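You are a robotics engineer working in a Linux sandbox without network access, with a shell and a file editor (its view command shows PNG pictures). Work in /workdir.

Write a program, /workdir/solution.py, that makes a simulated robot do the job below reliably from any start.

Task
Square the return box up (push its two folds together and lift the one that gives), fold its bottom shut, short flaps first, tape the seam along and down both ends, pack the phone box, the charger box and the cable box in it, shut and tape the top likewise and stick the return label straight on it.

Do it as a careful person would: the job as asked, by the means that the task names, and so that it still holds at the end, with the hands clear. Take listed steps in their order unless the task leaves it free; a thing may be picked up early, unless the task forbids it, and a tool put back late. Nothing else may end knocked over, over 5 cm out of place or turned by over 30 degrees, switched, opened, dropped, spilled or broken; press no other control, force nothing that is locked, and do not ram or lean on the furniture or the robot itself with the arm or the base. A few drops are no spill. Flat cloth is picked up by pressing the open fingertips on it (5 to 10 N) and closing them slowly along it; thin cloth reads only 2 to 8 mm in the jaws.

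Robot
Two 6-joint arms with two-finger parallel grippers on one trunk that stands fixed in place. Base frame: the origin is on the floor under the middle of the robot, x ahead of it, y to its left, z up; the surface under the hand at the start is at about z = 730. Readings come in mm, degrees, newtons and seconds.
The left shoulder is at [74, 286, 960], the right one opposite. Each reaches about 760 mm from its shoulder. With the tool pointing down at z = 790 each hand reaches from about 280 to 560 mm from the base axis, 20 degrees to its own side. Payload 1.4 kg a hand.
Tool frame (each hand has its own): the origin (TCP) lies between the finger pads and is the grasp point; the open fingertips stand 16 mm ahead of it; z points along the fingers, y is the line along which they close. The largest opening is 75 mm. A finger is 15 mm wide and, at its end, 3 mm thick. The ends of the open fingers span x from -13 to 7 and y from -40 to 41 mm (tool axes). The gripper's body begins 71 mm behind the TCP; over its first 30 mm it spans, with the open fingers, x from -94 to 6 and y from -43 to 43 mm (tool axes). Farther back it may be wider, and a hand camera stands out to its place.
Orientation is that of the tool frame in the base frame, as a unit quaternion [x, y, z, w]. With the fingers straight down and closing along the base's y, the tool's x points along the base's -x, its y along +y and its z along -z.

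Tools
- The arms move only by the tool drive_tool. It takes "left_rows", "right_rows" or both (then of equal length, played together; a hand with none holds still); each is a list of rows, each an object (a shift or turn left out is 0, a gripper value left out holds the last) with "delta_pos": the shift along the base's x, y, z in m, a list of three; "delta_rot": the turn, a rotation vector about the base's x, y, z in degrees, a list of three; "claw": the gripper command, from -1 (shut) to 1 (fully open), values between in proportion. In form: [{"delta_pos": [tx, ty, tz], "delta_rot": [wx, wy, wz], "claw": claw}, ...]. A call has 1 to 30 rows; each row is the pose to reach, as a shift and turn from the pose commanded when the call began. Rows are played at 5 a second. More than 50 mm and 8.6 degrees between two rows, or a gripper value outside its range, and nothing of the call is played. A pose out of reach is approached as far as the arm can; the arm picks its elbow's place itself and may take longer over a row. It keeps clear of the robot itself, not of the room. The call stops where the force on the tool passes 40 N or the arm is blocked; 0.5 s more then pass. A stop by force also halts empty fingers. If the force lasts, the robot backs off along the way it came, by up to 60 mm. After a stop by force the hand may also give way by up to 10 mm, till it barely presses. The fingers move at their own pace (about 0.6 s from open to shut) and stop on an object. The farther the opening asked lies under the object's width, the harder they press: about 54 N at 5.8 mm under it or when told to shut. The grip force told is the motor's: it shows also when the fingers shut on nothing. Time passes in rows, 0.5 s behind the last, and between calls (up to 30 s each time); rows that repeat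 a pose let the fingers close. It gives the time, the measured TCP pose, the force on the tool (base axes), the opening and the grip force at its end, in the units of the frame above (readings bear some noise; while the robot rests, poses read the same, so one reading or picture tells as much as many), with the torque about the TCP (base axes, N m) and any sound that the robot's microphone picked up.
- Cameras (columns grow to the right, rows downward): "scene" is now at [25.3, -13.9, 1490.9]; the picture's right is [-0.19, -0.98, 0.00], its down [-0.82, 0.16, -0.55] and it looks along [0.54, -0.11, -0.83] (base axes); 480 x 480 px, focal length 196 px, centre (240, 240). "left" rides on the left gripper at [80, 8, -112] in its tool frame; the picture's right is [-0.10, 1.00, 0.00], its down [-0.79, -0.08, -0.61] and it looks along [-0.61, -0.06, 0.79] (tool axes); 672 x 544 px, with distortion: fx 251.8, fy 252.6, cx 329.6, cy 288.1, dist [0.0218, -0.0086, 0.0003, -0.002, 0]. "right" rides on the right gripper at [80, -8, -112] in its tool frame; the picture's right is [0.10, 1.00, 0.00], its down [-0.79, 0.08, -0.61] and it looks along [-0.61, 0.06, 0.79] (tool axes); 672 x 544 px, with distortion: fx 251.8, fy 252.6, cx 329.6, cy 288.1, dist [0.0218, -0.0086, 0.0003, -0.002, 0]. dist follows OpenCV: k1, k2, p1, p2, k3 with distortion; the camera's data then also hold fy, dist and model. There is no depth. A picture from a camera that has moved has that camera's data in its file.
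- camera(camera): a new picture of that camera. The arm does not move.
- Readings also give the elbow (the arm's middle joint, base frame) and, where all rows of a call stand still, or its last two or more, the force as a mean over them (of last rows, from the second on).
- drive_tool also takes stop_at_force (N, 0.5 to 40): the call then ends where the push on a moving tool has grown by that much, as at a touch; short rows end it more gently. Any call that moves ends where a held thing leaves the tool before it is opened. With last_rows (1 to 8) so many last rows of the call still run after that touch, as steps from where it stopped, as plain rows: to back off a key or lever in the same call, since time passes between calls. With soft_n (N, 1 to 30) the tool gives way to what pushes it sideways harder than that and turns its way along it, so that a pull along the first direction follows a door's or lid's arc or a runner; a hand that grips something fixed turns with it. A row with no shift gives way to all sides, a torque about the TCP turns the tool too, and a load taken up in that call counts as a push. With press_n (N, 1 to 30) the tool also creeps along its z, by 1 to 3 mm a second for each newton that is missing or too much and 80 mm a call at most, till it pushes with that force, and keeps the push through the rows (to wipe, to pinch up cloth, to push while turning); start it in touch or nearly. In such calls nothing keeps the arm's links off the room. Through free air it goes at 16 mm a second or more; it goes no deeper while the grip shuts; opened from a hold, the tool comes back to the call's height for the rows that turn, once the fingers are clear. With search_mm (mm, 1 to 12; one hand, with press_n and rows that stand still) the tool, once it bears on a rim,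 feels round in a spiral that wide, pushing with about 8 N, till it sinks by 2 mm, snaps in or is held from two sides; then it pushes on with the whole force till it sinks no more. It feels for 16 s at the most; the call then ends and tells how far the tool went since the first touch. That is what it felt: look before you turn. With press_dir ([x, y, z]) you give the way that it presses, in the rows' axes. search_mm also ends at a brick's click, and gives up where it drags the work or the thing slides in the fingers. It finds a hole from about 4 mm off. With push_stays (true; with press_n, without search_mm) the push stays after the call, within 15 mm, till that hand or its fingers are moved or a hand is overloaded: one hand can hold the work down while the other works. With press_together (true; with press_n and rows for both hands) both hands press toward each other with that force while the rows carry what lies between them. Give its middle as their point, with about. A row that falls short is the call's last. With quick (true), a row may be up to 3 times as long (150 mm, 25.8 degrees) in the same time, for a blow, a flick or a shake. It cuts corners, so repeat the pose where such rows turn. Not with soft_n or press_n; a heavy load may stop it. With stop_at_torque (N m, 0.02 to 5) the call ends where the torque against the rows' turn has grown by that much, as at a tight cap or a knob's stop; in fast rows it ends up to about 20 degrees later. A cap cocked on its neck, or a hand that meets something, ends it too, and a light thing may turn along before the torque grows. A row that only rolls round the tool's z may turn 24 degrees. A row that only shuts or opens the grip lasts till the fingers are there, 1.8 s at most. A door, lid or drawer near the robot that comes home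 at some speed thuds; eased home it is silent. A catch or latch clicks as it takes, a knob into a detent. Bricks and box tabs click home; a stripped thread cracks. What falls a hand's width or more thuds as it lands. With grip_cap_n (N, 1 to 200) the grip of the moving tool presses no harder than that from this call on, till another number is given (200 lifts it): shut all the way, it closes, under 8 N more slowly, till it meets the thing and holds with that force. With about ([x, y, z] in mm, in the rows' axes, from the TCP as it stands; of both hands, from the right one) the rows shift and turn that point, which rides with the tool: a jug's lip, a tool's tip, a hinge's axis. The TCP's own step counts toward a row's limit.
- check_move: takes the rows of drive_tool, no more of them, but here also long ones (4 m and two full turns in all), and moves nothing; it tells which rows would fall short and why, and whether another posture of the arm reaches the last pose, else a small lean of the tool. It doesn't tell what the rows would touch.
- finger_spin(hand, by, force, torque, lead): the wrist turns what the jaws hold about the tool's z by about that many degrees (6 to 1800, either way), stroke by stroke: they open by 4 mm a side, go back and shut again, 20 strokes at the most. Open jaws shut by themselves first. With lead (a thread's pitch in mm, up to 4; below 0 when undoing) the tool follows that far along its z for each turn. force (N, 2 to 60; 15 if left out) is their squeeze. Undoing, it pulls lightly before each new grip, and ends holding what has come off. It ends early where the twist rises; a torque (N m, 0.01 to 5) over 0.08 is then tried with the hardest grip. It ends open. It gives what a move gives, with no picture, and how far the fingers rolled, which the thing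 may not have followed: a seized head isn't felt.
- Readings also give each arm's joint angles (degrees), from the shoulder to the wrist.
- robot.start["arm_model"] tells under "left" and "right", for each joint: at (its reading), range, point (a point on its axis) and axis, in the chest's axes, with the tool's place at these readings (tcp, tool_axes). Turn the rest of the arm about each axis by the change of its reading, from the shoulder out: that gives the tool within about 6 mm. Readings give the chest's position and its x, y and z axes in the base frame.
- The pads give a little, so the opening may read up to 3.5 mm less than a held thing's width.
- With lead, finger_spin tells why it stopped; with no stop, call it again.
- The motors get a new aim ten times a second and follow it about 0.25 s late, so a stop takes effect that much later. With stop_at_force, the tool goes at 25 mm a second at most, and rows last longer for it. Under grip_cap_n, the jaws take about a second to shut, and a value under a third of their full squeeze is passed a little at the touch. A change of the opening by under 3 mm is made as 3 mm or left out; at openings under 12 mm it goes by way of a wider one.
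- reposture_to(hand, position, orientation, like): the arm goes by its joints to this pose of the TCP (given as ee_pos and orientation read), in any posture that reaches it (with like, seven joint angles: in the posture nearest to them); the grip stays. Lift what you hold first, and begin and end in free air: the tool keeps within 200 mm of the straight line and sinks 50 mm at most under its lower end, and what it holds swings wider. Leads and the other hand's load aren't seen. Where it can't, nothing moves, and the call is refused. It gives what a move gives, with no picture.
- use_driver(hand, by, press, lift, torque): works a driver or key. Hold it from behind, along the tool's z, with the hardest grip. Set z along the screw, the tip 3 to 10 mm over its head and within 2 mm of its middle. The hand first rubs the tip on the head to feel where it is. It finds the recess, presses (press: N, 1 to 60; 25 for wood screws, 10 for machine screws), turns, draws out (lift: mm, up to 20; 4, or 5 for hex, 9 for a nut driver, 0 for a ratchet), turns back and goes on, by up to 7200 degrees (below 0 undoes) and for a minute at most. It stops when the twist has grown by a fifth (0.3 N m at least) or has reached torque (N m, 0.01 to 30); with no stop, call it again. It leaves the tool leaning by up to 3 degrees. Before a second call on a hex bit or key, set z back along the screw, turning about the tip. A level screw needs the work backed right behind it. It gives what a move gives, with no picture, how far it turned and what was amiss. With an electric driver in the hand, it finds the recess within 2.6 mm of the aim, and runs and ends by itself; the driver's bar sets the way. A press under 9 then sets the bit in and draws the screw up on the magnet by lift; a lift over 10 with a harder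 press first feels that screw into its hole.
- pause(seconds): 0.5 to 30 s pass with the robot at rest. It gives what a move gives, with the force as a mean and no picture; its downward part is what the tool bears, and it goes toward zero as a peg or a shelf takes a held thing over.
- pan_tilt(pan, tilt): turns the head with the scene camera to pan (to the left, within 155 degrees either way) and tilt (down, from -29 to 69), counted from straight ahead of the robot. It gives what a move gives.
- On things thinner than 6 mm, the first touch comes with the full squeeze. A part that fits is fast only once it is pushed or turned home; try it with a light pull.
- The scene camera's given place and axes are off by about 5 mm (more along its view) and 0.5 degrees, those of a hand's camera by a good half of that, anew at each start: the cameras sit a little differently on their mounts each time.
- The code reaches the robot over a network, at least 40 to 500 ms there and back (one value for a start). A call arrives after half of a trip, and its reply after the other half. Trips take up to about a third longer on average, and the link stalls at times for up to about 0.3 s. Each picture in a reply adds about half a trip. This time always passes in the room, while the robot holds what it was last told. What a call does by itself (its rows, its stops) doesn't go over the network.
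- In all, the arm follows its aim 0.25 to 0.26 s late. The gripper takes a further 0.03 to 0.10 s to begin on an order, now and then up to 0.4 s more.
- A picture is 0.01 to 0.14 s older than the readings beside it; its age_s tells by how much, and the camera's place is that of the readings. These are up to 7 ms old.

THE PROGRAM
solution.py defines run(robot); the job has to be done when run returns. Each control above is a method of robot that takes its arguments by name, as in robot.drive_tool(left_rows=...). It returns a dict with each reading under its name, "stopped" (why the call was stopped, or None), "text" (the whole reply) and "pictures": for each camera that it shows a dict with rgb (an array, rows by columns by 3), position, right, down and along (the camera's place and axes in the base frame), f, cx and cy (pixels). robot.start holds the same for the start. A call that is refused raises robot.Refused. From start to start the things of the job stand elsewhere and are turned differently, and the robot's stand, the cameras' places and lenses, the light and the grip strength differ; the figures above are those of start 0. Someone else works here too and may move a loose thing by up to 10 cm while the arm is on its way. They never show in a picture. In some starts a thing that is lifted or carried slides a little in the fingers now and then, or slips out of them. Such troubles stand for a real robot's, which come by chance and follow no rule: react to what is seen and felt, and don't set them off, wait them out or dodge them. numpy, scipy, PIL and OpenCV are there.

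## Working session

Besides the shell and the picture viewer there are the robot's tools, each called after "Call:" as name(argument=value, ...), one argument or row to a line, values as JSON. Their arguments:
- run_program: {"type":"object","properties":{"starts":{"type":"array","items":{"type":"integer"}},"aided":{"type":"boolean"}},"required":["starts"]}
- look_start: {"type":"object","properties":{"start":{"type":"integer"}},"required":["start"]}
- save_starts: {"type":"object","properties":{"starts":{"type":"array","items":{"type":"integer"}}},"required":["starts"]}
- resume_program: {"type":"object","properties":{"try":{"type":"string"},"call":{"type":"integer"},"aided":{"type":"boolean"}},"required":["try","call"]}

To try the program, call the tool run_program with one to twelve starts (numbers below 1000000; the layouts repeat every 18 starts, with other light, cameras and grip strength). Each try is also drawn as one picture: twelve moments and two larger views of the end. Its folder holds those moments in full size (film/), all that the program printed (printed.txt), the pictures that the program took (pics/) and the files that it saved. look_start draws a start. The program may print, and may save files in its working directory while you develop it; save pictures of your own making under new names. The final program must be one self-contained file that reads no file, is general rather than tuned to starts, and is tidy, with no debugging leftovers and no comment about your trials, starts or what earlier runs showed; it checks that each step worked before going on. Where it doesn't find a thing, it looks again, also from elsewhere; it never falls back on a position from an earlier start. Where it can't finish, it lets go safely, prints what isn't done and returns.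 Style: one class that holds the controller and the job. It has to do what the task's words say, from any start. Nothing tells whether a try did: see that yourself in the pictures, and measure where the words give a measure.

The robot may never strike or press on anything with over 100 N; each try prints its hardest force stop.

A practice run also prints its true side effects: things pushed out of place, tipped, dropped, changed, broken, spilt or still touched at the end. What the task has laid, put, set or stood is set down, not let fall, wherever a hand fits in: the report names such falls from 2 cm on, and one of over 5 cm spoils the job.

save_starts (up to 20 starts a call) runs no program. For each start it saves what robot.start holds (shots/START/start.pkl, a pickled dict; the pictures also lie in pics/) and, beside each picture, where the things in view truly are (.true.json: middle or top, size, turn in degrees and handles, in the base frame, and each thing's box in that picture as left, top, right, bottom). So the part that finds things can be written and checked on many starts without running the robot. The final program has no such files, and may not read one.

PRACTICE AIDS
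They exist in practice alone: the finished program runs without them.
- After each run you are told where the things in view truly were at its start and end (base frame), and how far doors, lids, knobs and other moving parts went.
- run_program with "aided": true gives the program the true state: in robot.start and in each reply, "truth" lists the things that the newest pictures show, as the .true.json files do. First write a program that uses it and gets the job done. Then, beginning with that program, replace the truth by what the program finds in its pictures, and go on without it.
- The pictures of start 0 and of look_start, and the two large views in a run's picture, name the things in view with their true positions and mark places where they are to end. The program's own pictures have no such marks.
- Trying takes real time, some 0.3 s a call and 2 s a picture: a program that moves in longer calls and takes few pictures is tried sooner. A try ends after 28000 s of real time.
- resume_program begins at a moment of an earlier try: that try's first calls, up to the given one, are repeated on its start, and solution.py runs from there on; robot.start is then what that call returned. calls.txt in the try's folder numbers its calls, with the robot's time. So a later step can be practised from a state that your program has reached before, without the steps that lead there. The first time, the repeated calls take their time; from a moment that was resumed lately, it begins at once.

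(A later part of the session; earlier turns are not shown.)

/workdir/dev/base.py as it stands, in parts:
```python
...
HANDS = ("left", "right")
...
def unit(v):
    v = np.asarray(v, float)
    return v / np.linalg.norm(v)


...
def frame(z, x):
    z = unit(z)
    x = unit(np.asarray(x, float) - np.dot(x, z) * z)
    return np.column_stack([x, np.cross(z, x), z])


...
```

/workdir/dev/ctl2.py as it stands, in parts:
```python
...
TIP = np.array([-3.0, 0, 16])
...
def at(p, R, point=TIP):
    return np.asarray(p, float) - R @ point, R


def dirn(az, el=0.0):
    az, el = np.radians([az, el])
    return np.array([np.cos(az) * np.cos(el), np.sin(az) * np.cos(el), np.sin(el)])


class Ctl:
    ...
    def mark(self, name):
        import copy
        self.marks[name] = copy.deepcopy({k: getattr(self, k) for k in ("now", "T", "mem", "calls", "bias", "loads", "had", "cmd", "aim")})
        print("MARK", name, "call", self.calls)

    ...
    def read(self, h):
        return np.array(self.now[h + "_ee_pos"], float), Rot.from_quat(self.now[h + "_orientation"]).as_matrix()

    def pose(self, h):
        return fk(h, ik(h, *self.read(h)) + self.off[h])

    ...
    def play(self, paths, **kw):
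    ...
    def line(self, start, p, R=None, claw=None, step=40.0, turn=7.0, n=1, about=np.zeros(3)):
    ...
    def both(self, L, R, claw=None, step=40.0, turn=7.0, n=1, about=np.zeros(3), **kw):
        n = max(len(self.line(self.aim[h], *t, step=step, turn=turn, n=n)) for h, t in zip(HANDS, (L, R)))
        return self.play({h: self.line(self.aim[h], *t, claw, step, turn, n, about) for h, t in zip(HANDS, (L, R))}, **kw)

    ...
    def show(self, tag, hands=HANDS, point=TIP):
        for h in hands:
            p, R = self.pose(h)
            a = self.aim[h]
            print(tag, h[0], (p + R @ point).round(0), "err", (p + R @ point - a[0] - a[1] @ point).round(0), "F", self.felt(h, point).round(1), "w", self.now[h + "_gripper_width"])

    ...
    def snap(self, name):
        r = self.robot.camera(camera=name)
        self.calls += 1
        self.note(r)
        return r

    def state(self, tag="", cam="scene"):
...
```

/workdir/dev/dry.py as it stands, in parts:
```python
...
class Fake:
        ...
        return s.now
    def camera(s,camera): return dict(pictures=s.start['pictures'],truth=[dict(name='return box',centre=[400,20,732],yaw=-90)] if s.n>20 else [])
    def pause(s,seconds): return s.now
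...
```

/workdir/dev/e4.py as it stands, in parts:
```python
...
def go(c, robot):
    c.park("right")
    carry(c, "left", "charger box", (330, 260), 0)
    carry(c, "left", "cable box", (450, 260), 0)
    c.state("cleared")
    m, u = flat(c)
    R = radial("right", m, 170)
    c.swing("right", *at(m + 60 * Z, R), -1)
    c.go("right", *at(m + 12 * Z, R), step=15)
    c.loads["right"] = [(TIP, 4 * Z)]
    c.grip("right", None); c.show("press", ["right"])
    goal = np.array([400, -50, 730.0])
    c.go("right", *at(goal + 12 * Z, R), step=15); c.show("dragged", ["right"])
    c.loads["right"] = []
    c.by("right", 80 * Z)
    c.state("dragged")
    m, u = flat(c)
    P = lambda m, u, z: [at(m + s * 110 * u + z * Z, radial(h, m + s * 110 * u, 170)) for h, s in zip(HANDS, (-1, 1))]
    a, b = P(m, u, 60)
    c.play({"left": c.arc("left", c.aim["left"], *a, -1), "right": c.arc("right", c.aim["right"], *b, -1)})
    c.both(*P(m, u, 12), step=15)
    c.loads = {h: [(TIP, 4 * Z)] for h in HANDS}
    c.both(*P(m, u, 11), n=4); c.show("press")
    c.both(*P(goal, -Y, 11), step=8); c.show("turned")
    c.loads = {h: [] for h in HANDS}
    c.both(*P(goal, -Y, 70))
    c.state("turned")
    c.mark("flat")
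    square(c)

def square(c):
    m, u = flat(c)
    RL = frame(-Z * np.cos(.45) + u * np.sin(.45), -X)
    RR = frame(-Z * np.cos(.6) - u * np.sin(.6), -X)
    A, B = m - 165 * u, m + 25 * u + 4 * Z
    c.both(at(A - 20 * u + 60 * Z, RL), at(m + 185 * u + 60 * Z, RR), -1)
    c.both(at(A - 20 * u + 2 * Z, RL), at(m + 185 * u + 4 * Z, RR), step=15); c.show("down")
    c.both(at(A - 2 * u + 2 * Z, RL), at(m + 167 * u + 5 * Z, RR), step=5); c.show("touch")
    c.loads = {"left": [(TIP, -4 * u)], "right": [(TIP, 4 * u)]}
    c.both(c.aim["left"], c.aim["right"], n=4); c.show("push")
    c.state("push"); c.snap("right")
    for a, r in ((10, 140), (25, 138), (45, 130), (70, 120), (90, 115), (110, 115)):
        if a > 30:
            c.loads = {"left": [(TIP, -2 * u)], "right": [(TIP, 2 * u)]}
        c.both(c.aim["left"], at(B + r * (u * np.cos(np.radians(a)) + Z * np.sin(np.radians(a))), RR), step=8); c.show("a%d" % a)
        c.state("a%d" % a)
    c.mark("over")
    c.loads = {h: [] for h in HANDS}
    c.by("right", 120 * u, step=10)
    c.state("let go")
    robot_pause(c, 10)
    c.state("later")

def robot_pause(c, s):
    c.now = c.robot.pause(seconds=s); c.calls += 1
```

View /workdir/tmp/b.png

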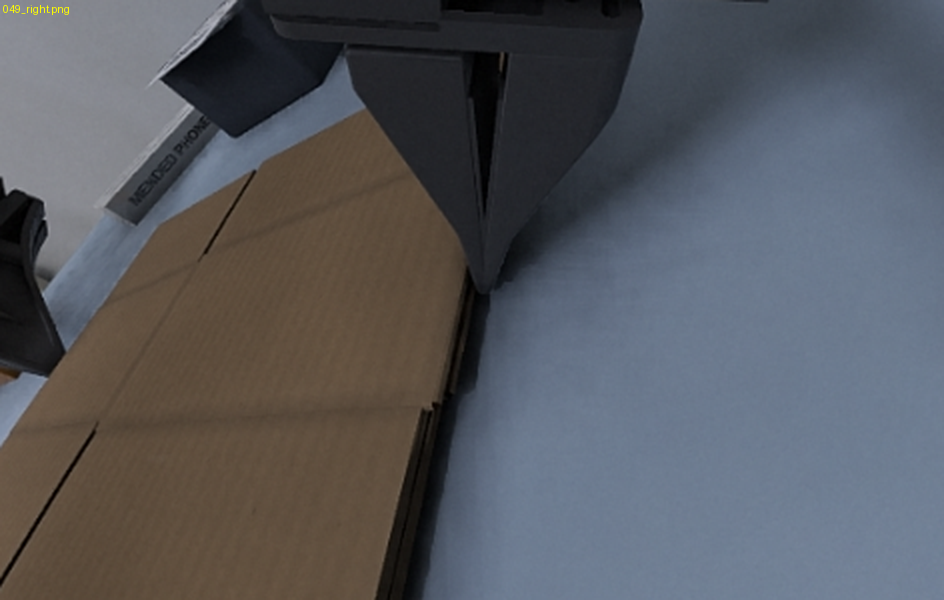

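```bash
cd /workdir/dev; cat > lib.py <<'E'

def flat(c):
    t = c.T["return box"]
    u = dirn(t["yaw"])
    m = np.array(t["centre"]) + 70 * u; m[2] = 730
    return m, u

def wait(c, s):
    c.now = c.robot.pause(seconds=s); c.calls += 1
E
cat > e5.py <<'E'

START, RESUME = 7, ("011_start7", "flat")

def go(c, robot):
    for zl, zr in ((2, 9), (2, 12), (5, 6)):
        m, u = flat(c)
        t = np.radians(48)
        RL = frame(-Z * np.cos(t) + u * np.sin(t), -X)
        RR = frame(-Z * np.cos(t) - u * np.sin(t), -X)
        A, C = m - 165 * u, m + 165 * u
        c.both(at(A - 20 * u + 60 * Z, RL), at(C + 20 * u + 60 * Z, RR), -1)
        c.both(at(A - 20 * u + zl * Z, RL), at(C + 20 * u + zr * Z, RR), step=15)
        c.both(at(A - 2 * u + zl * Z, RL), at(C + 2 * u + zr * Z, RR), step=5); c.show("touch")
        for F, up in ((5, 0), (8, 20), (15, 25), (22, 25), (28, 25)):
            c.loads = {"left": [(TIP, -F * u)], "right": [(TIP, F * u)]}
            c.both(c.aim["left"], at(C + 2 * u + (zr + up) * Z, RR), n=4); c.show("F%d" % F)
            if F > 20:
                c.state()
        c.snap("right"); c.snap("left")
        c.loads = {h: [] for h in HANDS}
        c.both(at(A - 2 * u + zl * Z, RL), at(C + 2 * u + zr * Z, RR), n=5)
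        c.both(at(A - 20 * u + zl * Z, RL), at(C + 20 * u + zr * Z, RR), step=15)
        c.state("free")
        if c.T["left wall"]["now"] > 8:
            break
E
cat > mk <<'E'
#!/bin/bash
cd /workdir/dev; cat base.py ctl2.py lib.py "$@" > ../solution.py; python3 dry.py 7
E
python3 - <<'E'
s=open('/workdir/dev/dry.py').read()
s=s.replace("truth=[dict(name='return box',centre=[400,20,732],yaw=-90)] if s.n>20 else []","truth=[]")
open('/workdir/dev/dry.py','w').write(s)
E
./mk e5.py
```

```text
calls 30 OK
```

Call:
resume_program(
  try="011_start7",
  call=31,
  aided=true,
)

```text
start 7: the program ran to its end; ended at 85 s after 15 calls; force stops 0; side effects: none; picture: runs/012_start7/film.png
truly, at the start (base frame, mm): return box middle [505.0, -211.0, 732.0], turned -106.0 degrees; phone box middle [645.0, 193.0, 745.0], turned 156.0 degrees; return box inside top [467.0, -199.0, 803.0], turned -106.0 degrees; charger box middle [359.0, 53.0, 747.0], turned -37.0 degrees; cable box middle [525.0, 16.0, 743.0], turned -146.0 degrees; return label middle [647.0, 22.0, 805.0], turned -92.0 degrees; return box front bottom flap middle [427.0, -188.0, 732.0], turned to 0.0 degrees (shut 90.0, open 0.0); return box left bottom flap middle [438.0, -165.0, 738.0], turned to 0.0 degrees (shut 90.0, open 0.0); return box back bottom flap middle [388.0, -322.0, 741.0], turned to 0.0 degrees (shut 90.0, open 0.0); return box left wall middle [512.0, -187.0, 738.0], turned to 2.0 degrees (shut 90.0, open 0.0); return box back wall middle [466.0, -345.0, 741.0], turned to 178.0 degrees (shut 90.0, open 0.0); return box left top flap middle [587.0, -209.0, 738.0], turned to 0.0 degrees (shut 90.0, open 0.0); return box front top flap middle [583.0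, -234.0, 732.0], turned to 0.0 degrees (shut 90.0, open 0.0); return box back top flap middle [544.0, -368.0, 741.0], turned to 0.0 degrees (shut 90.0, open 0.0); label feeder middle [673.0, 21.0, 767.0], turned -92.0 degrees
truly, at the end (base frame, mm): return box middle [407.0, -2.0, 732.0], turned -94.0 degrees; phone box middle [645.0, 193.0, 745.0], turned 156.0 degrees; return box inside top [367.0, 0.0, 803.0], turned -94.0 degrees; charger box middle [330.0, 258.0, 747.0], turned 0.0 degrees; cable box middle [451.0, 260.0, 743.0], turned 90.0 degrees; return label middle [647.0, 22.0, 805.0], turned -92.0 degrees; return box right wall middle [396.0, -158.0, 768.0], turned to 30.6 degrees (shut 90.0, open 0.0); return box right bottom flap middle [319.0, -153.0, 768.0], turned to 0.0 degrees (shut 90.0, open 0.0); return box left wall middle [409.0, 33.0, 771.0], turned to 30.6 degrees (shut 90.0, open 0.0); return box right top flap middle [473.0, -164.0, 768.0], turned to -0.0 degrees (shut 90.0, open 0.0); return box back wall middle [398.0, -122.0, 807.0], turned to 149.4 degrees (shut 90.0, open 0.0); return box left top flap middle [487.0, 28.0, 771.0], turned to 0.0 degrees (shut 90.0, open 0.0); return box left bottom flap middle [332.0, 39.0, 771.0], turned to 0.0 degrees (shut 90.0, open 0.0); return box back bottom flap middle [317.0, -117.0, 807.0], turned to 0.0 degrees (shut 90.0, open 0.0); return box back top flap middle [480.0, -128.0, 807.0], turned to 0.0 degrees (shut 90.0, open 0.0); return box front bottom flap middle [326.0, 3.0, 732.0], turned to 0.1 degrees (shut 90.0, open 0.0)
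truly, parts that move: return box front bottom flap turns from 90 (shut) to 0 (open) degrees: 0 at the start, 0 to 0.1 on the way, 0.1 at the end; return box left bottom flap turns from 90 (shut) to 0 (open) degrees: 0 at the start, 0 to 0 on the way, 0 at the end; return box back bottom flap turns from 90 (shut) to 0 (open) degrees: 0 at the start, 0 to 0 on the way, 0 at the end; return box left wall turns from 90 (shut) to 0 (open) degrees: 2 at the start, 2 to 83.1 on the way, 30.6 at the end; return box back wall turns from 90 (shut) to 0 (open) degrees: 178 at the start, 96.9 to 178 on the way, 149.4 at the end; return box left top flap turns from 90 (shut) to 0 (open) degrees: 0 at the start, 0 to 0 on the way, 0 at the end; return box front top flap turns from 90 (shut) to 0 (open) degrees: 0 at the start, 0 to 0.1 on the way, 0.1 at the end; return box back top flap turns from 90 (shut) to 0 (open) degrees: 0 at the start, 0 to 0 on the way, 0 at the end
touch l [423. 121. 735.] err [4. 5. 3.] F [-0.3  3.   1.5] w 0.0
touch r [ 388. -218.  737.] err [-1. -2. -2.] F [-0.3 -0.3 -0.1] w 0.0
F5 l [420. 115. 735.] err [ 2. -2.  3.] F [0.4 4.8 0. ] w 0.0
F5 r [ 387. -213.  740.] err [-2.  3.  1.] F [-0.3 -4.   0.1] w 0.0
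F8 l [419. 114. 735.] err [ 1. -3.  3.] F [ 0.7  7.6 -0.1] w 0.0
F8 r [ 388. -212.  760.] err [-1.  4.  1.] F [-0.4 -6.4 -0.2] w 0.0
F15 l [419. 112. 736.] err [ 0. -5.  4.] F [ 1.3 13.9 -0.2] w 0.0
F15 r [ 388. -207.  769.] err [-2.  9.  5.] F [ -0.6 -12.2   0. ] w 0.0
F22 l [418. 110. 736.] err [-0. -6.  4.] F [ 2.3 20.1 -0.6] w 0.0
F22 r [ 388. -204.  777.] err [-1. 12. 13.] F [ -2.  -19.9   1.7] w 0.0
 #39 in [369.0, 23.0, 803.0] -94.0 front [409.0, 20.0, 732.0] -94.0 0 walls 16 163 ? bot lrfb 0 0 0 0 top 0 ? 0 0
F28 l [418. 109. 737.] err [-0. -7.  5.] F [ 2.7 25.9 -0.6] w 0.0
F28 r [ 390. -191.  807.] err [ 1. 25. 43.] F [ -3.1 -27.    6.9] w 0.0
 #41 in [369.0, 23.0, 804.0] -94.0 front [409.0, 21.0, 732.0] -94.0 0 walls 40 139 ? bot lrfb 0 0 0 0 top 0 ? 0 0
free #46 in [367.0, 0.0, 803.0] -94.0 front [407.0, -2.0, 732.0] -94.0 0 walls 30 149 30 bot lrfb 0 0 0 0 top 0 0 ? 0
```

```bash
cd /workdir/dev; cat > e6.py <<'E'

START, RESUME = 7, ("011_start7", "flat")

def go(c, robot):
    zl, zr = 2, 9
    m, u = flat(c)
    t = np.radians(55)
    RL = frame(-Z * np.cos(t) + u * np.sin(t), -X)
    t = np.radians(48)
    RR = frame(-Z * np.cos(t) - u * np.sin(t), -X)
    A, B, C = m - 165 * u, m + 25 * u + 4 * Z, m + 165 * u
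    c.both(at(A - 20 * u + 60 * Z, RL), at(C + 20 * u + 60 * Z, RR), -1)
    c.both(at(A - 20 * u + zl * Z, RL), at(C + 20 * u + zr * Z, RR), step=15)
    c.both(at(A - 2 * u + zl * Z, RL), at(C + 2 * u + zr * Z, RR), step=5); c.show("touch")
    for F, up in ((5, 0), (6, 25), (9, 25), (12, 25), (15, 25), (18, 25)):
        c.loads = {"left": [(TIP, -F * u)], "right": [(TIP, F * u)]}
        c.both(c.aim["left"], at(C + 2 * u + (zr + up) * Z, RR), n=4); c.show("F%d" % F, ["right"])
        if up:
            c.state()
            if c.T["left wall"]["now"] > 6:
                break
    arc = lambda a, r: at(B + r * (u * np.cos(np.radians(a)) + Z * np.sin(np.radians(a))), RR)
    for a, r, F in ((22, 138, 5), (35, 130, 3), (50, 120, 2), (70, 115, 0), (88, 115, 0)):
        c.loads = {"left": [(TIP, -F * u)], "right": [(TIP, F * u)]}
        c.both(c.aim["left"], arc(a, r), step=8); c.show("a%d" % a)
        c.state("a%d" % a)
    c.mark("square")
    for a in (88, 105, 120):
        c.go("right", *arc(a, 115), step=10); c.show("a%d" % a)
        c.state("a%d" % a)
        c.go("right", *arc(60, 115), step=10)
        c.go("right", *arc(25, 130), step=10)
        c.state("back")
        wait(c, 5)
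        c.state("later")
        c.go("right", *arc(60, 115), step=10)
E
./mk e6.py
```

```text
calls 26 OK
```

Call:
resume_program(
  try="011_start7",
  call=31,
  aided=true,
)

```text
start 7: the program ran to its end; ended at 144 s after 48 calls; force stops 0; side effects: wc carton left is still touched; wc cable is still touched; picture: runs/013_start7/film.png
truly, at the start (base frame, mm): return box middle [505.0, -211.0, 732.0], turned -106.0 degrees; phone box middle [645.0, 193.0, 745.0], turned 156.0 degrees; return box inside top [467.0, -199.0, 803.0], turned -106.0 degrees; charger box middle [359.0, 53.0, 747.0], turned -37.0 degrees; cable box middle [525.0, 16.0, 743.0], turned -146.0 degrees; return label middle [647.0, 22.0, 805.0], turned -92.0 degrees; return box front bottom flap middle [427.0, -188.0, 732.0], turned to 0.0 degrees (shut 90.0, open 0.0); return box left bottom flap middle [438.0, -165.0, 738.0], turned to 0.0 degrees (shut 90.0, open 0.0); return box back bottom flap middle [388.0, -322.0, 741.0], turned to 0.0 degrees (shut 90.0, open 0.0); return box left wall middle [512.0, -187.0, 738.0], turned to 2.0 degrees (shut 90.0, open 0.0); return box back wall middle [466.0, -345.0, 741.0], turned to 178.0 degrees (shut 90.0, open 0.0); return box left top flap middle [587.0, -209.0, 738.0], turned to 0.0 degrees (shut 90.0, open 0.0); return box front top flap middle [583.0, -234.0, 732.0], turned to 0.0 degrees (shut 90.0, open 0.0); return box back top flap middle [544.0, -368.0, 741.0], turned to 0.0 degrees (shut 90.0, open 0.0); label feeder middle [673.0, 21.0, 767.0], turned -92.0 degrees
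truly, at the end (base frame, mm): return box middle [411.0, 30.0, 732.0], turned -95.0 degrees; phone box middle [645.0, 193.0, 745.0], turned 156.0 degrees; return box inside top [371.0, 34.0, 803.0], turned -95.0 degrees; charger box middle [330.0, 258.0, 747.0], turned 0.0 degrees; cable box middle [457.0, 249.0, 743.0], turned 89.0 degrees; return label middle [647.0, 22.0, 805.0], turned -92.0 degrees; return box left wall middle [413.0, 55.0, 738.0], turned to 2.0 degrees (shut 90.0, open 0.0); return box left bottom flap middle [335.0, 62.0, 738.0], turned to 0.0 degrees (shut 90.0, open 0.0); return box back wall middle [399.0, -109.0, 741.0], turned to 178.0 degrees (shut 90.0, open 0.0); return box right wall middle [397.0, -134.0, 734.0], turned to 2.0 degrees (shut 90.0, open 0.0); return box left top flap middle [490.0, 49.0, 738.0], turned to 0.0 degrees (shut 90.0, open 0.0); return box front bottom flap middle [329.0, 37.0, 732.0], turned to 0.1 degrees (shut 90.0, open 0.0); return box right bottom flap middle [320.0, -128.0, 734.0], turned to 0.0 degrees (shut 90.0, open 0.0); return box back bottom flap middle [318.0, -102.0, 741.0], turned to 0.0 degrees (shut 90.0, open 0.0); return box right top flap middle [474.0, -141.0, 734.0], turned to -0.0 degrees (shut 90.0, open 0.0); return box back top flap middle [480.0, -116.0, 741.0], turned to 0.0 degrees (shut 90.0, open 0.0)
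truly, parts that move: return box front bottom flap turns from 90 (shut) to 0 (open) degrees: 0 at the start, 0 to 0.1 on the way, 0.1 at the end; return box left bottom flap turns from 90 (shut) to 0 (open) degrees: 0 at the start, 0 to 0 on the way, 0 at the end; return box back bottom flap turns from 90 (shut) to 0 (open) degrees: 0 at the start, 0 to 0 on the way, 0 at the end; return box left wall turns from 90 (shut) to 0 (open) degrees: 2 at the start, 2 to 2 on the way, 2 at the end; return box back wall turns from 90 (shut) to 0 (open) degrees: 178 at the start, 178 to 178 on the way, 178 at the end; return box left top flap turns from 90 (shut) to 0 (open) degrees: 0 at the start, 0 to 0 on the way, 0 at the end; return box front top flap turns from 90 (shut) to 0 (open) degrees: 0 at the start, 0 to 0 on the way, 0 at the end; return box back top flap turns from 90 (shut) to 0 (open) degrees: 0 at the start, 0 to 0 on the way, 0 at the end
 0 0 0 0 top 0 ? 0 0
a35 l [414. 102. 746.] err [ -4. -14.  14.] F [-0.9 -1.   1.1] w 0.0
a35 r [ 391. -171.  813.] err [-2.  9.  4.] F [0.4 0.7 0.3] w 0.0
a35 #49 in [371.0, 34.0, 803.0] -95.0 front [410.0, 30.0, 732.0] -95.0 0 walls 2 178 ? bot lrfb 0 0 0 0 top 0 ? 0 0
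a50 l [416. 105. 744.] err [ -3. -11.  12.] F [-0.6 -0.9  1.1] w 0.0
a50 r [ 394. -146.  828.] err [-1.  6.  2.] F [-0.2  0.2  0.5] w 0.0
a50 #51 in [371.0, 34.0, 803.0] -95.0 front [410.0, 30.0, 732.0] -95.0 0 walls 2 178 ? bot lrfb 0 0 0 0 top 0 ? 0 0
a70 l [418. 111. 743.] err [-1. -6. 11.] F [-1.2 -0.3  1.5] w 0.0
a70 r [ 395. -114.  839.] err [-3. -1. -4.] F [-0.1  0.5 -0.1] w 0.0
a70 #53 in [371.0, 34.0, 803.0] -95.0 front [410.0, 30.0, 732.0] -95.0 0 walls 2 178 ? bot lrfb 0 0 0 0 top 0 ? 0 0
a88 l [418. 111. 743.] err [-1. -6. 11.] F [-1.  -0.5  1.4] w 0.0
a88 r [399. -79. 847.] err [-2. -1. -2.] F [-0.3  0.   0.3] w 0.0
a88 #55 in [371.0, 34.0, 803.0] -95.0 front [410.0, 30.0, 732.0] -95.0 0 walls 2 178 ? bot lrfb 0 0 0 0 top 0 ? 0 0
MARK square call 55
a88 l [418. 111. 743.] err [-1. -6. 11.] F [-1.  -0.4  1.4] w 0.0
a88 r [399. -79. 847.] err [-2. -1. -2.] F [-0.2  0.1  0.2] w 0.0
a88 #57 in [371.0, 34.0, 803.0] -95.0 front [410.0, 30.0, 732.0] -95.0 0 walls 2 178 ? bot lrfb 0 0 0 0 top 0 ? 0 0
back #60 in [371.0, 34.0, 803.0] -95.0 front [410.0, 30.0, 732.0] -95.0 0 walls 2 178 ? bot lrfb 0 0 0 0 top 0 ? 0 0
later #62 in [371.0, 34.0, 803.0] -95.0 front [410.0, 30.0, 732.0] -95.0 0 walls 2 178 ? bot lrfb 0 0 0 0 top 0 ? 0 0
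a105 l [418. 111. 742.] err [-0. -5. 10.] F [-0.9 -0.2  1.5] w 0.0
a105 r [402. -45. 846.] err [-2. -0.  0.] F [-0.1  0.   0.5] w 0.0
a105 #65 in [371.0, 34.0, 803.0] -95.0 front [410.0, 30.0, 732.0] -95.0 0 walls 2 178 ? bot lrfb 0 0 0 0 top 0 ? 0 0
back #68 in [371.0, 34.0, 803.0] -95.0 front [410.0, 30.0, 732.0] -95.0 0 walls 2 178 ? bot lrfb 0 0 0 0 top 0 ? 0 0
later #70 in [371.0, 34.0, 803.0] -95.0 front [410.0, 30.0, 732.0] -95.0 0 walls 2 178 ? bot lrfb 0 0 0 0 top 0 ? 0 0
a120 l [419. 112. 742.] err [ 0. -5. 10.] F [-0.7 -0.1  1.6] w 0.0
a120 r [405. -19. 836.] err [-2. -1.  2.] F [-0.5 -1.3  1.4] w 0.0
a120 #73 in [371.0, 34.0, 803.0] -95.0 front [410.0, 30.0, 732.0] -95.0 0 walls 2 178 ? bot lrfb 0 0 0 0 top 0 ? 0 0
back #76 in [371.0, 34.0, 803.0] -95.0 front [410.0, 30.0, 732.0] -95.0 0 walls 2 178 ? bot lrfb 0 0 0 0 top 0 ? 0 0
later #78 in [371.0, 34.0, 803.0] -95.0 front [411.0, 30.0, 732.0] -95.0 0 walls 2 178 ? bot lrfb 0 0 0 0 top 0 ? 0 0
```

```bash
cd /workdir/dev; sed -i 's/np.radians(55)/np.radians(44)/' e6.py; sed -i 's/    c.mark("square")/    c.mark("square")\n    if c.T["left wall"]["now"] < 30: return/' e6.py; ./mk e6.py
```

```text
calls 14 OK
```

Call:
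resume_program(
  try="011_start7",
  call=31,
  aided=true,
)

```text
start 7: the program ran to its end; ended at 140 s after 44 calls; force stops 0; side effects: wc carton right is still touched; wc carton left is still touched; picture: runs/014_start7/film.png
truly, at the start (base frame, mm): return box middle [505.0, -211.0, 732.0], turned -106.0 degrees; phone box middle [645.0, 193.0, 745.0], turned 156.0 degrees; return box inside top [467.0, -199.0, 803.0], turned -106.0 degrees; charger box middle [359.0, 53.0, 747.0], turned -37.0 degrees; cable box middle [525.0, 16.0, 743.0], turned -146.0 degrees; return label middle [647.0, 22.0, 805.0], turned -92.0 degrees; return box front bottom flap middle [427.0, -188.0, 732.0], turned to 0.0 degrees (shut 90.0, open 0.0); return box left bottom flap middle [438.0, -165.0, 738.0], turned to 0.0 degrees (shut 90.0, open 0.0); return box back bottom flap middle [388.0, -322.0, 741.0], turned to 0.0 degrees (shut 90.0, open 0.0); return box left wall middle [512.0, -187.0, 738.0], turned to 2.0 degrees (shut 90.0, open 0.0); return box back wall middle [466.0, -345.0, 741.0], turned to 178.0 degrees (shut 90.0, open 0.0); return box left top flap middle [587.0, -209.0, 738.0], turned to 0.0 degrees (shut 90.0, open 0.0); return box front top flap middle [583.0, -234.0, 732.0], turned to 0.0 degrees (shut 90.0, open 0.0); return box back top flap middle [544.0, -368.0, 741.0], turned to 0.0 degrees (shut 90.0, open 0.0); label feeder middle [673.0, 21.0, 767.0], turned -92.0 degrees
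truly, at the end (base frame, mm): return box middle [413.0, 24.0, 735.0], turned -92.0 degrees; phone box middle [645.0, 193.0, 745.0], turned 156.0 degrees; return box inside top [374.0, 28.0, 807.0], turned -92.0 degrees; charger box middle [330.0, 258.0, 747.0], turned 0.0 degrees; cable box middle [451.0, 260.0, 743.0], turned 90.0 degrees; return label middle [647.0, 22.0, 805.0], turned -92.0 degrees; return box right wall middle [409.0, -111.0, 796.0], turned to 54.5 degrees (shut 90.0, open 0.0); return box left wall middle [415.0, 82.0, 793.0], turned to 54.5 degrees (shut 90.0, open 0.0); return box right bottom flap middle [331.0, -108.0, 796.0], turned to -0.0 degrees (shut 90.0, open 0.0); return box back wall middle [411.0, -54.0, 854.0], turned to 125.5 degrees (shut 90.0, open 0.0); return box left top flap middle [493.0, 79.0, 793.0], turned to 0.0 degrees (shut 90.0, open 0.0); return box left bottom flap middle [338.0, 85.0, 794.0], turned to 0.0 degrees (shut 90.0, open 0.0); return box right top flap middle [486.0, -114.0, 795.0], turned to -0.0 degrees (shut 90.0, open 0.0); return box back bottom flap middle [330.0, -51.0, 855.0], turned to 0.0 degrees (shut 90.0, open 0.0); return box front top flap middle [494.0, 22.0, 734.0], turned to 0.2 degrees (shut 90.0, open 0.0); return box front bottom flap middle [332.0, 27.0, 735.0], turned to 0.2 degrees (shut 90.0, open 0.0)
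truly, parts that move: return box front bottom flap turns from 90 (shut) to 0 (open) degrees: 0 at the start, 0 to 0.2 on the way, 0.2 at the end; return box left bottom flap turns from 90 (shut) to 0 (open) degrees: 0 at the start, 0 to 0 on the way, 0 at the end; return box back bottom flap turns from 90 (shut) to 0 (open) degrees: 0 at the start, 0 to 0 on the way, 0 at the end; return box left wall turns from 90 (shut) to 0 (open) degrees: 2 at the start, 2 to 88.9 on the way, 54.5 at the end; return box back wall turns from 90 (shut) to 0 (open) degrees: 178 at the start, 91.1 to 178 on the way, 125.5 at the end; return box left top flap turns from 90 (shut) to 0 (open) degrees: 0 at the start, 0 to 0 on the way, 0 at the end; return box front top flap turns from 90 (shut) to 0 (open) degrees: 0 at the start, 0 to 0.2 on the way, 0.2 at the end; return box back top flap turns from 90 (shut) to 0 (open) degrees: 0 at the start, 0 to 0 on the way, 0 at the end
 0 0 top 0 ? 0 0
a35 l [420. 121. 735.] err [2. 4. 3.] F [-0.1  5.5  1.8] w 0.0
a35 r [ 397. -199.  800.] err [  5. -18.  -8.] F [-0.7 -9.2  1.8] w 0.0
a35 #45 in [373.0, 36.0, 813.0] -93.0 front [412.0, 26.0, 742.0] -93.0 6 walls 11 168 ? bot lrfb 0 0 0 0 top 0 ? 0 0
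a50 l [421. 124. 734.] err [2. 7. 2.] F [-0.1  5.5  2.3] w 0.0
a50 r [ 399. -173.  825.] err [  4. -21.  -1.] F [ -1.5 -11.9   5.5] w 0.0
a50 #47 in [373.0, 30.0, 803.0] -93.0 front [412.0, 28.0, 732.0] -93.0 0 walls 39 140 ? bot lrfb 0 0 0 0 top 0 ? 0 0
a70 l [421. 126. 734.] err [ 2. 10.  2.] F [-0.2  4.4  2.6] w 0.0
a70 r [ 403. -115.  867.] err [ 5. -1. 25.] F [-1.4 -6.7  9.3] w 0.0
a70 #49 in [373.0, 31.0, 804.0] -93.0 front [413.0, 30.0, 732.0] -93.0 0 walls 70 109 ? bot lrfb 0 0 0 0 top 0 ? 0 0
a88 l [421. 126. 734.] err [2. 9. 2.] F [-0.2  4.3  2.7] w 0.0
a88 r [405. -72. 876.] err [ 4.  7. 28.] F [-0.7 -3.   7.7] w 0.0
a88 #51 in [373.0, 30.0, 805.0] -93.0 front [413.0, 29.0, 733.0] -93.0 1 walls 88 91 ? bot lrfb 0 0 0 0 top 0 ? 0 0
MARK square call 51
a88 l [421. 126. 734.] err [2. 9. 2.] F [-0.2  4.3  2.7] w 0.0
a88 r [405. -72. 876.] err [ 4.  7. 28.] F [-0.7 -2.9  7.7] w 0.0
a88 #53 in [373.0, 29.0, 805.0] -93.0 front [413.0, 29.0, 733.0] -93.0 1 walls 88 91 ? bot lrfb 0 0 0 0 top 0 ? 0 0
back #56 in [372.0, 32.0, 804.0] -94.0 front [411.0, 30.0, 732.0] -94.0 0 walls 24 155 ? bot lrfb 0 0 0 0 top 0 ? 0 0
later #58 in [372.0, 32.0, 804.0] -94.0 front [411.0, 30.0, 732.0] -94.0 0 walls 24 155 ? bot lrfb 0 0 0 0 top 0 ? 0 0
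a105 l [421. 128. 735.] err [ 2. 11.  3.] F [-0.4  5.1  3.3] w 0.0
a105 r [403. -49. 846.] err [-1. -4.  1.] F [-0.2 -2.   1.4] w 0.0
a105 #61 in [376.0, 77.0, 843.0] -93.0 front [413.0, 41.0, 780.0] -93.0 28 walls 51 128 ? bot lrfb 0 0 0 0 top 0 ? 0 0
back #64 in [374.0, 28.0, 803.0] -92.0 front [414.0, 26.0, 732.0] -92.0 0 walls 38 141 ? bot lrfb 0 0 0 0 top 0 ? 0 0
later #66 in [374.0, 27.0, 803.0] -92.0 front [414.0, 26.0, 732.0] -92.0 0 walls 38 141 ? bot lrfb 0 0 0 0 top 0 ? 0 0
a120 l [421. 123. 734.] err [3. 6. 2.] F [-0.1  3.1  1.5] w 0.0
a120 r [404. -20. 835.] err [-3. -3.  1.] F [-0.4 -1.6  0.6] w 0.0
a120 #69 in [378.0, 90.0, 849.0] -92.0 front [415.0, 44.0, 792.0] -92.0 38 walls 38 141 ? bot lrfb 0 0 0 0 top 0 ? 0 0
back #72 in [374.0, 26.0, 803.0] -92.0 front [414.0, 25.0, 732.0] -92.0 0 walls 38 141 ? bot lrfb 0 0 0 0 top 0 ? 0 0
later #74 in [374.0, 26.0, 803.0] -92.0 front [413.0, 25.0, 732.0] -92.0 0 walls 38 141 ? bot lrfb 0 0 0 0 top 0 ? 0 0
```

```bash
cd /workdir; cat dev/pr.sh; dev/pr.sh | head -24 | cut -c1-120
```

```text
#!/bin/bash
d=$(ls -d /workdir/runs/* | tail -1); echo $d; cat $d/printed.txt | cut -c1-260; ls $d/pics | grep png | tr '\n' ' '; tail -1 $d/calls.txt; date
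/workdir/runs/014_start7
touch l [422. 121. 735.] err [3. 4. 3.] F [-0.3  2.5  1.4] w 0.0
touch r [ 388. -218.  737.] err [-1. -2. -2.] F [-0.6 -0.9  0.6] w 0.0
F5 r [ 388. -214.  739.] err [-1.  2.  0.] F [-0.2 -4.  -0.2] w 0.0
F6 r [ 388. -212.  765.] err [-1.  4.  1.] F [-0.5 -4.6 -0.3] w 0.0
 #37 in [370.0, 28.0, 810.0] -94.0 front [409.0, 20.0, 739.0] -94.0 4 walls 2 178 ? bot lrfb 0 0 0 0 top 0 ? 0 0
F9 r [ 388. -212.  765.] err [-1.  5.  1.] F [-0.5 -7.2 -0.4] w 0.0
 #39 in [370.0, 28.0, 810.0] -94.0 front [409.0, 20.0, 739.0] -94.0 4 walls 2 178 ? bot lrfb 0 0 0 0 top 0 ? 0 0
F12 r [ 387. -210.  767.] err [-2.  6.  3.] F [ -0.9 -10.1   0.1] w 0.0
 #41 in [369.0, 25.0, 806.0] -94.0 front [409.0, 20.0, 735.0] -94.0 2 walls 8 171 ? bot lrfb 0 0 0 0 top 0 ? 0 0
a22 l [419. 115. 735.] err [ 1. -2.  3.] F [0.2 5.1 0.3] w 0.0
a22 r [ 391. -208.  782.] err [ 1. -6. -3.] F [-0.9 -7.2  1. ] w 0.0
a22 #43 in [371.0, 28.0, 810.0] -94.0 front [410.0, 21.0, 739.0] -94.0 4 walls 8 171 ? bot lrfb 0 0 0 0 top 0 ? 0 0
a35 l [420. 121. 735.] err [2. 4. 3.] F [-0.1  5.5  1.8] w 0.0
a35 r [ 397. -199.  800.] err [  5. -18.  -8.] F [-0.7 -9.2  1.8] w 0.0
a35 #45 in [373.0, 36.0, 813.0] -93.0 front [412.0, 26.0, 742.0] -93.0 6 walls 11 168 ? bot lrfb 0 0 0 0 top 0 ? 0 0
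a50 l [421. 124. 734.] err [2. 7. 2.] F [-0.1  5.5  2.3] w 0.0
a50 r [ 399. -173.  825.] err [  4. -21.  -1.] F [ -1.5 -11.9   5.5] w 0.0
a50 #47 in [373.0, 30.0, 803.0] -93.0 front [412.0, 28.0, 732.0] -93.0 0 walls 39 140 ? bot lrfb 0 0 0 0 top 0 ? 0 0
a70 l [421. 126. 734.] err [ 2. 10.  2.] F [-0.2  4.4  2.6] w 0.0
a70 r [ 403. -115.  867.] err [ 5. -1. 25.] F [-1.4 -6.7  9.3] w 0.0
a70 #49 in [373.0, 31.0, 804.0] -93.0 front [413.0, 30.0, 732.0] -93.0 0 walls 70 109 ? bot lrfb 0 0 0 0 top 0 ? 0 0
a88 l [421. 126. 734.] err [2. 9. 2.] F [-0.2  4.3  2.7] w 0.0
a88 r [405. -72. 876.] err [ 4.  7. 28.] F [-0.7 -3.   7.7] w 0.0
```

```bash
cd /workdir/dev; python3 - <<'E'
s=open('e4.py').read()
s=s[:s.index('def square(c)')]
s=s.replace('(330, 260)','(300, 300)').replace('(450, 260)','(500, 300)').replace('goal = np.array([400, -50, 730.0])','goal = np.array([400, -70, 730.0])')
a=s.index('def flat(c)'); b=s.index('def go(c')
s=s[:a]+s[b:]
s+='''
def square(c):
    zl, zr = 2, 9
    m, u = flat(c)
    t = np.radians(58)
    RL = frame(-Z * np.cos(t) + u * np.sin(t), -X)
    t = np.radians(48)
    RR = frame(-Z * np.cos(t) - u * np.sin(t), -X)
    A, B, C = m - 165 * u, m + 25 * u + 4 * Z, m + 165 * u
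    c.both(at(A - 20 * u + 60 * Z, RL), at(C + 20 * u + 60 * Z, RR), -1)
    c.both(at(A - 20 * u + zl * Z, RL), at(C + 20 * u + zr * Z, RR), step=15)
    c.both(at(A - 2 * u + zl * Z, RL), at(C + 2 * u + zr * Z, RR), step=5); c.show("touch")
    def push(a, F):
        p = B + 140 * (u * np.cos(np.radians(a)) + Z * np.sin(np.radians(a)))
        d = unit(p - A - 4 * Z)
        c.loads = {"left": [(TIP, -F * (d @ u) * u)], "right": [(TIP, F * d)]}
        c.both(c.aim["left"], at(p, RR), step=10, n=3); c.show("a%d" % a, ["right"])
    push(2, 5)
    for a, F in ((12, 10), (15, 16), (30, 12), (50, 7), (70, 5), (90, 4), (110, 4)):
        push(a, F)
        c.state("a%d" % a)
    if c.T["left wall"]["now"] < 30: return
    c.mark("square")
    push(125, 4); c.state("a125"); c.show("", ["left"])
    c.snap("right"); c.snap("left")
    push(110, 2); c.state("a110")
    push(95, 0.5); c.state("a95")
    c.loads = {h: [] for h in HANDS}
    c.both((c.aim["left"][0] - 30 * u + 30 * Z, RL), (c.aim["right"][0] + 50 * u + 40 * Z, RR), step=10)
    c.state("free")
    wait(c, 10)
    c.state("later")
    c.mark("free")
'''
open('e7.py','w').write(s)
E
./mk e7.py
```

```text
calls 23 Traceback (most recent call last):
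  File "/workdir/dev/dry.py", line 27, in <module>
    try: runpy.run_path('/workdir/solution.py')['run'](f); err=None
         ~~~~~~~~~~~~~~~~~~~~~~~~~~~~~~~~~~~~~~~~~~~~~^^^
  File "/workdir/solution.py", line 322, in run
    go(c, robot)
    ~~^^^^^^^^^^
  File "/workdir/solution.py", line 372, in go
    c.play({"left": c.arc("left", c.aim["left"], *a, -1), "right": c.arc("right", c.aim["right"], *b, -1)})
                    ~~~~~^^^^^^^^^^^^^^^^^^^^^^^^^^^^^^^
  File "/workdir/solution.py", line 259, in arc
    raise RuntimeError("out of reach %s %s" % (h, p))
RuntimeError: out of reach left [ 512.04 -168.42  805.24]
```

```bash
cd /workdir/dev; python3 - <<'E'
s=open('/workdir/dev/dry.py').read()
s=s.replace("pictures=s.start['pictures'],truth=[]","pictures=s.start['pictures'],truth=[dict(name='return box',centre=[400,0,732],yaw=-90),dict(name='return box left wall',now=90)] if s.n>20 and os.environ.get('FLAT') else []")
open('/workdir/dev/dry.py','w').write(s)
E
FLAT=1 ./mk e7.py
```

```text
calls 43 OK
```

Call:
run_program(
  starts=[7],
  aided=true,
)

```text
start 7: the program ran to its end; ended at 87 s after 49 calls; force stops 0; side effects: wc carton right is still touched; wc carton left is still touched; picture: runs/015_start7/film.png
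truly, at the start (base frame, mm): return box middle [505.0, -211.0, 732.0], turned -106.0 degrees; phone box middle [645.0, 193.0, 745.0], turned 156.0 degrees; return box inside top [467.0, -199.0, 803.0], turned -106.0 degrees; charger box middle [359.0, 53.0, 747.0], turned -37.0 degrees; cable box middle [525.0, 16.0, 743.0], turned -146.0 degrees; return label middle [647.0, 22.0, 805.0], turned -92.0 degrees; return box front bottom flap middle [427.0, -188.0, 732.0], turned to 0.0 degrees (shut 90.0, open 0.0); return box left bottom flap middle [438.0, -165.0, 738.0], turned to 0.0 degrees (shut 90.0, open 0.0); return box back bottom flap middle [388.0, -322.0, 741.0], turned to 0.0 degrees (shut 90.0, open 0.0); return box left wall middle [512.0, -187.0, 738.0], turned to 2.0 degrees (shut 90.0, open 0.0); return box back wall middle [466.0, -345.0, 741.0], turned to 178.0 degrees (shut 90.0, open 0.0); return box left top flap middle [587.0, -209.0, 738.0], turned to 0.0 degrees (shut 90.0, open 0.0); return box front top flap middle [583.0, -234.0, 732.0], turned to 0.0 degrees (shut 90.0, open 0.0); return box back top flap middle [544.0, -368.0, 741.0], turned to 0.0 degrees (shut 90.0, open 0.0); label feeder middle [673.0, 21.0, 767.0], turned -92.0 degrees
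truly, at the end (base frame, mm): return box middle [451.0, 43.0, 770.0], turned -70.0 degrees; phone box middle [645.0, 193.0, 745.0], turned 156.0 degrees; return box inside top [404.0, 57.0, 835.0], turned -70.0 degrees; charger box middle [302.0, 298.0, 747.0], turned 0.0 degrees; cable box middle [502.0, 299.0, 743.0], turned 90.0 degrees; return label middle [647.0, 22.0, 806.0], turned -92.0 degrees; return box left wall middle [443.0, 67.0, 765.0], turned to 2.1 degrees (shut 90.0, open 0.0); return box right wall middle [503.0, -98.0, 839.0], turned to 2.0 degrees (shut 90.0, open 0.0); return box right bottom flap middle [430.0, -124.0, 838.0], turned to 0.0 degrees (shut 90.0, open 0.0); return box back wall middle [494.0, -74.0, 834.0], turned to 178.0 degrees (shut 90.0, open 0.0); return box left top flap middle [515.0, 94.0, 765.0], turned to 0.0 degrees (shut 90.0, open 0.0); return box left bottom flap middle [370.0, 40.0, 765.0], turned to 0.0 degrees (shut 90.0, open 0.0); return box back bottom flap middle [418.0, -102.0, 834.0], turned to 0.0 degrees (shut 90.0, open 0.0); return box right top flap middle [576.0, -71.0, 838.0], turned to -0.0 degrees (shut 90.0, open 0.0); return box front top flap middle [528.0, 71.0, 770.0], turned to 0.0 degrees (shut 90.0, open 0.0); return box front bottom flap middle [375.0, 15.0, 770.0], turned to 0.1 degrees (shut 90.0, open 0.0)
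truly, parts that move: return box front bottom flap turns from 90 (shut) to 0 (open) degrees: 0 at the start, 0 to 0.1 on the way, 0.1 at the end; return box left bottom flap turns from 90 (shut) to 0 (open) degrees: 0 at the start, 0 to 0 on the way, 0 at the end; return box back bottom flap turns from 90 (shut) to 0 (open) degrees: 0 at the start, 0 to 0 on the way, 0 at the end; return box left wall turns from 90 (shut) to 0 (open) degrees: 2 at the start, 2 to 2.1 on the way, 2.1 at the end; return box back wall turns from 90 (shut) to 0 (open) degrees: 178 at the start, 178 to 178 on the way, 178 at the end; return box left top flap turns from 90 (shut) to 0 (open) degrees: 0 at the start, 0 to 0 on the way, 0 at the end; return box front top flap turns from 90 (shut) to 0 (open) degrees: 0 at the start, 0 to 0 on the way, 0 at the end; return box back top flap turns from 90 (shut) to 0 (open) degrees: 0 at the start, 0 to 0 on the way, 0 at the end
charger box l [362.  51. 736.] err [1. 0. 0.] F [0.3 0.2 0.2] w 49.2
cable box l [528.  18. 738.] err [0. 0. 2.] F [ 1.4 -0.7 -0.2] w 45.3
cleared #19 in [467.0, -199.0, 803.0] -106.0 front [505.0, -211.0, 732.0] -106.0 0 walls 2 178 ? bot lrfb 0 ? 0 0 top 0 ? 0 0
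press r [ 486. -279.  746.] err [ 0. -1.  4.] F [-0.3  0.2  5.9] w 0.0
dragged r [409. -81. 747.] err [  9. -11.   5.] F [ 0.6 -1.8  6.5] w 0.0
dragged #25 in [407.0, -22.0, 803.0] -115.0 front [443.0, -39.0, 732.0] -115.0 0 walls 2 178 ? bot lrfb 0 ? 0 0 top 0 ? 0 0
press l [461.  -3. 746.] err [ 1. -0.  5.] F [-0.   0.3  5.5] w 0.0
press r [ 369. -201.  745.] err [2. 1. 4.] F [-0.6  0.   7.3] w 0.0
turned l [413.  27. 745.] err [ 13. -13.   4.] F [ 0.9 -1.   4. ] w 0.0
turned r [ 403. -190.  746.] err [  3. -10.   5.] F [ 0.1 -1.7  6.8] w 0.0
turned #31 in [371.0, -9.0, 803.0] -93.0 front [410.0, -11.0, 732.0] -93.0 0 walls 2 178 ? bot lrfb 0 ? 0 0 top 0 ? 0 0
MARK flat call 31
touch l [418.  88. 734.] err [3. 2. 2.] F [-0.3  1.8  0.5] w 0.0
touch r [ 396. -250.  737.] err [-2. -2. -2.] F [-0.1 -0.6  0.4] w 0.0
a2 r [ 396. -244.  739.] err [-1.  1.  1.] F [-0.1 -4.7  0.7] w 0.0
a12 r [ 400. -242.  763.] err [ 2.  0. -0.] F [ 0.1 -9.6  1.2] w 0.0
a12 #37 in [372.0, -4.0, 810.0] -92.0 front [411.0, -10.0, 738.0] -92.0 4 walls 2 178 ? bot lrfb 0 ? 0 0 top 0 ? 0 0
a15 r [ 400. -240.  768.] err [ 2.  1. -2.] F [  0.2 -15.    1.4] w 0.0
a15 #39 in [372.0, -3.0, 811.0] -92.0 front [411.0, -10.0, 740.0] -92.0 5 walls 2 178 ? bot lrfb 0 ? 0 0 top 0 ? 0 0
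a30 r [ 401. -235.  794.] err [  2.  -9. -10.] F [ -0.2 -12.8   1.6] w 0.0
a30 #41 in [372.0, 6.0, 818.0] -92.0 front [412.0, -7.0, 747.0] -92.0 9 walls 2 178 ? bot lrfb 0 ? 0 0 top 0 ? 0 0
a50 r [ 407. -222.  829.] err [  6. -26. -13.] F [ -0.5 -13.9   4.2] w 0.0
a50 #43 in [376.0, 21.0, 826.0] -91.0 front [415.0, 0.0, 757.0] -91.0 16 walls 2 178 ? bot lrfb 0 ? 0 0 top 0 ? 0 0
a70 r [ 417. -203.  849.] err [ 15. -50. -17.] F [ -0.8 -19.2   7.2] w 0.0
a70 #45 in [382.0, 37.0, 831.0] -90.0 front [421.0, 13.0, 763.0] -90.0 19 walls 2 178 ? bot lrfb 0 ? 0 0 top 0 ? 0 0
a90 r [ 447. -191.  851.] err [ 42. -85. -23.] F [  0.1 -25.6   9.6] w 0.0
a90 #47 in [391.0, 45.0, 831.0] -85.0 front [432.0, 24.0, 764.0] -85.0 20 walls 2 178 ? bot lrfb 0 ? 0 0 top 0 ? 0 0
a110 r [ 516. -155.  872.] err [109. -97.   7.] F [  4.8 -26.2  11.7] w 0.0
a110 #49 in [404.0, 57.0, 835.0] -70.0 front [451.0, 43.0, 770.0] -70.0 24 walls 2 178 ? bot lrfb 0 ? 0 0 top 0 ? 0 0
```

```bash
cd /workdir/dev; cat > e8.py <<'E'

START, RESUME = 7, ("015_start7", "flat")

def go(c, robot):
    for tl, w in ((44, 6), (30, 6), (58, 6), (44, 3), (44, 9), (36, 3), (36, 9), (44, 12), (44, 0)):
        m, u = flat(c)
        t = np.radians(tl)
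        RL = frame(-Z * np.cos(t) + u * np.sin(t), -X)
        t = np.radians(48)
        RR = frame(-Z * np.cos(t) - u * np.sin(t), -X)
        A, C = m - 165 * u, m + 165 * u
        low = TIP + [0, -w / 2 * np.sign(RR[2, 1]), 0]
        c.play({"left": c.line(c.aim["left"], *at(A - 20 * u + 40 * Z, RL), -1, n=4), "right": c.line(c.aim["right"], *at(C + 25 * u + 40 * Z, RR, low), w / 37.5 - 1, n=4)})
        c.both(at(A - 20 * u + 1 * Z, RL), at(C + 25 * u + 0 * Z, RR, low), step=15)
        c.both(at(A - 2 * u + 1 * Z, RL), at(C + 2 * u + 0 * Z, RR, low), step=6)
        c.loads = {"left": [(TIP, -5 * u)], "right": [(TIP, 5 * u)]}
        c.both(c.aim["left"], c.aim["right"], n=3)
        pl, pr = [c.pose(h)[0] + c.pose(h)[1] @ k for h, k in zip(HANDS, (TIP, low))]
        out = []
        for F in (8, 12, 17, 24):
            c.loads = {"left": [(TIP, -F * u)], "right": [(TIP, F * u)]}
            c.both(c.aim["left"], at(C + 4 * u + 22 * Z, RR, low), n=4)
            if F > 8:
                c.snap("scene"); out.append(c.T["left wall"]["now"])
                if out[-1] > 4: break
        print("tilt", tl, "w", w, c.now["right_gripper_width"], "z %.1f %.1f" % (pl[2], pr[2]), "gap %.1f" % ((pr - pl) @ u), out)
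        c.loads = {"left": [(TIP, -4 * u)], "right": [(TIP, 4 * u)]}
        c.both(c.aim["left"], at(C + 4 * u + 0 * Z, RR, low), n=4)
        c.loads = {h: [] for h in HANDS}
        c.both(at(A - 20 * u + 10 * Z, RL), at(C + 25 * u + 10 * Z, RR, low), step=15)
        c.snap("scene"); print("   rest", c.T["left wall"]["now"])
E
./mk e8.py
```

```text
calls 90 OK
```

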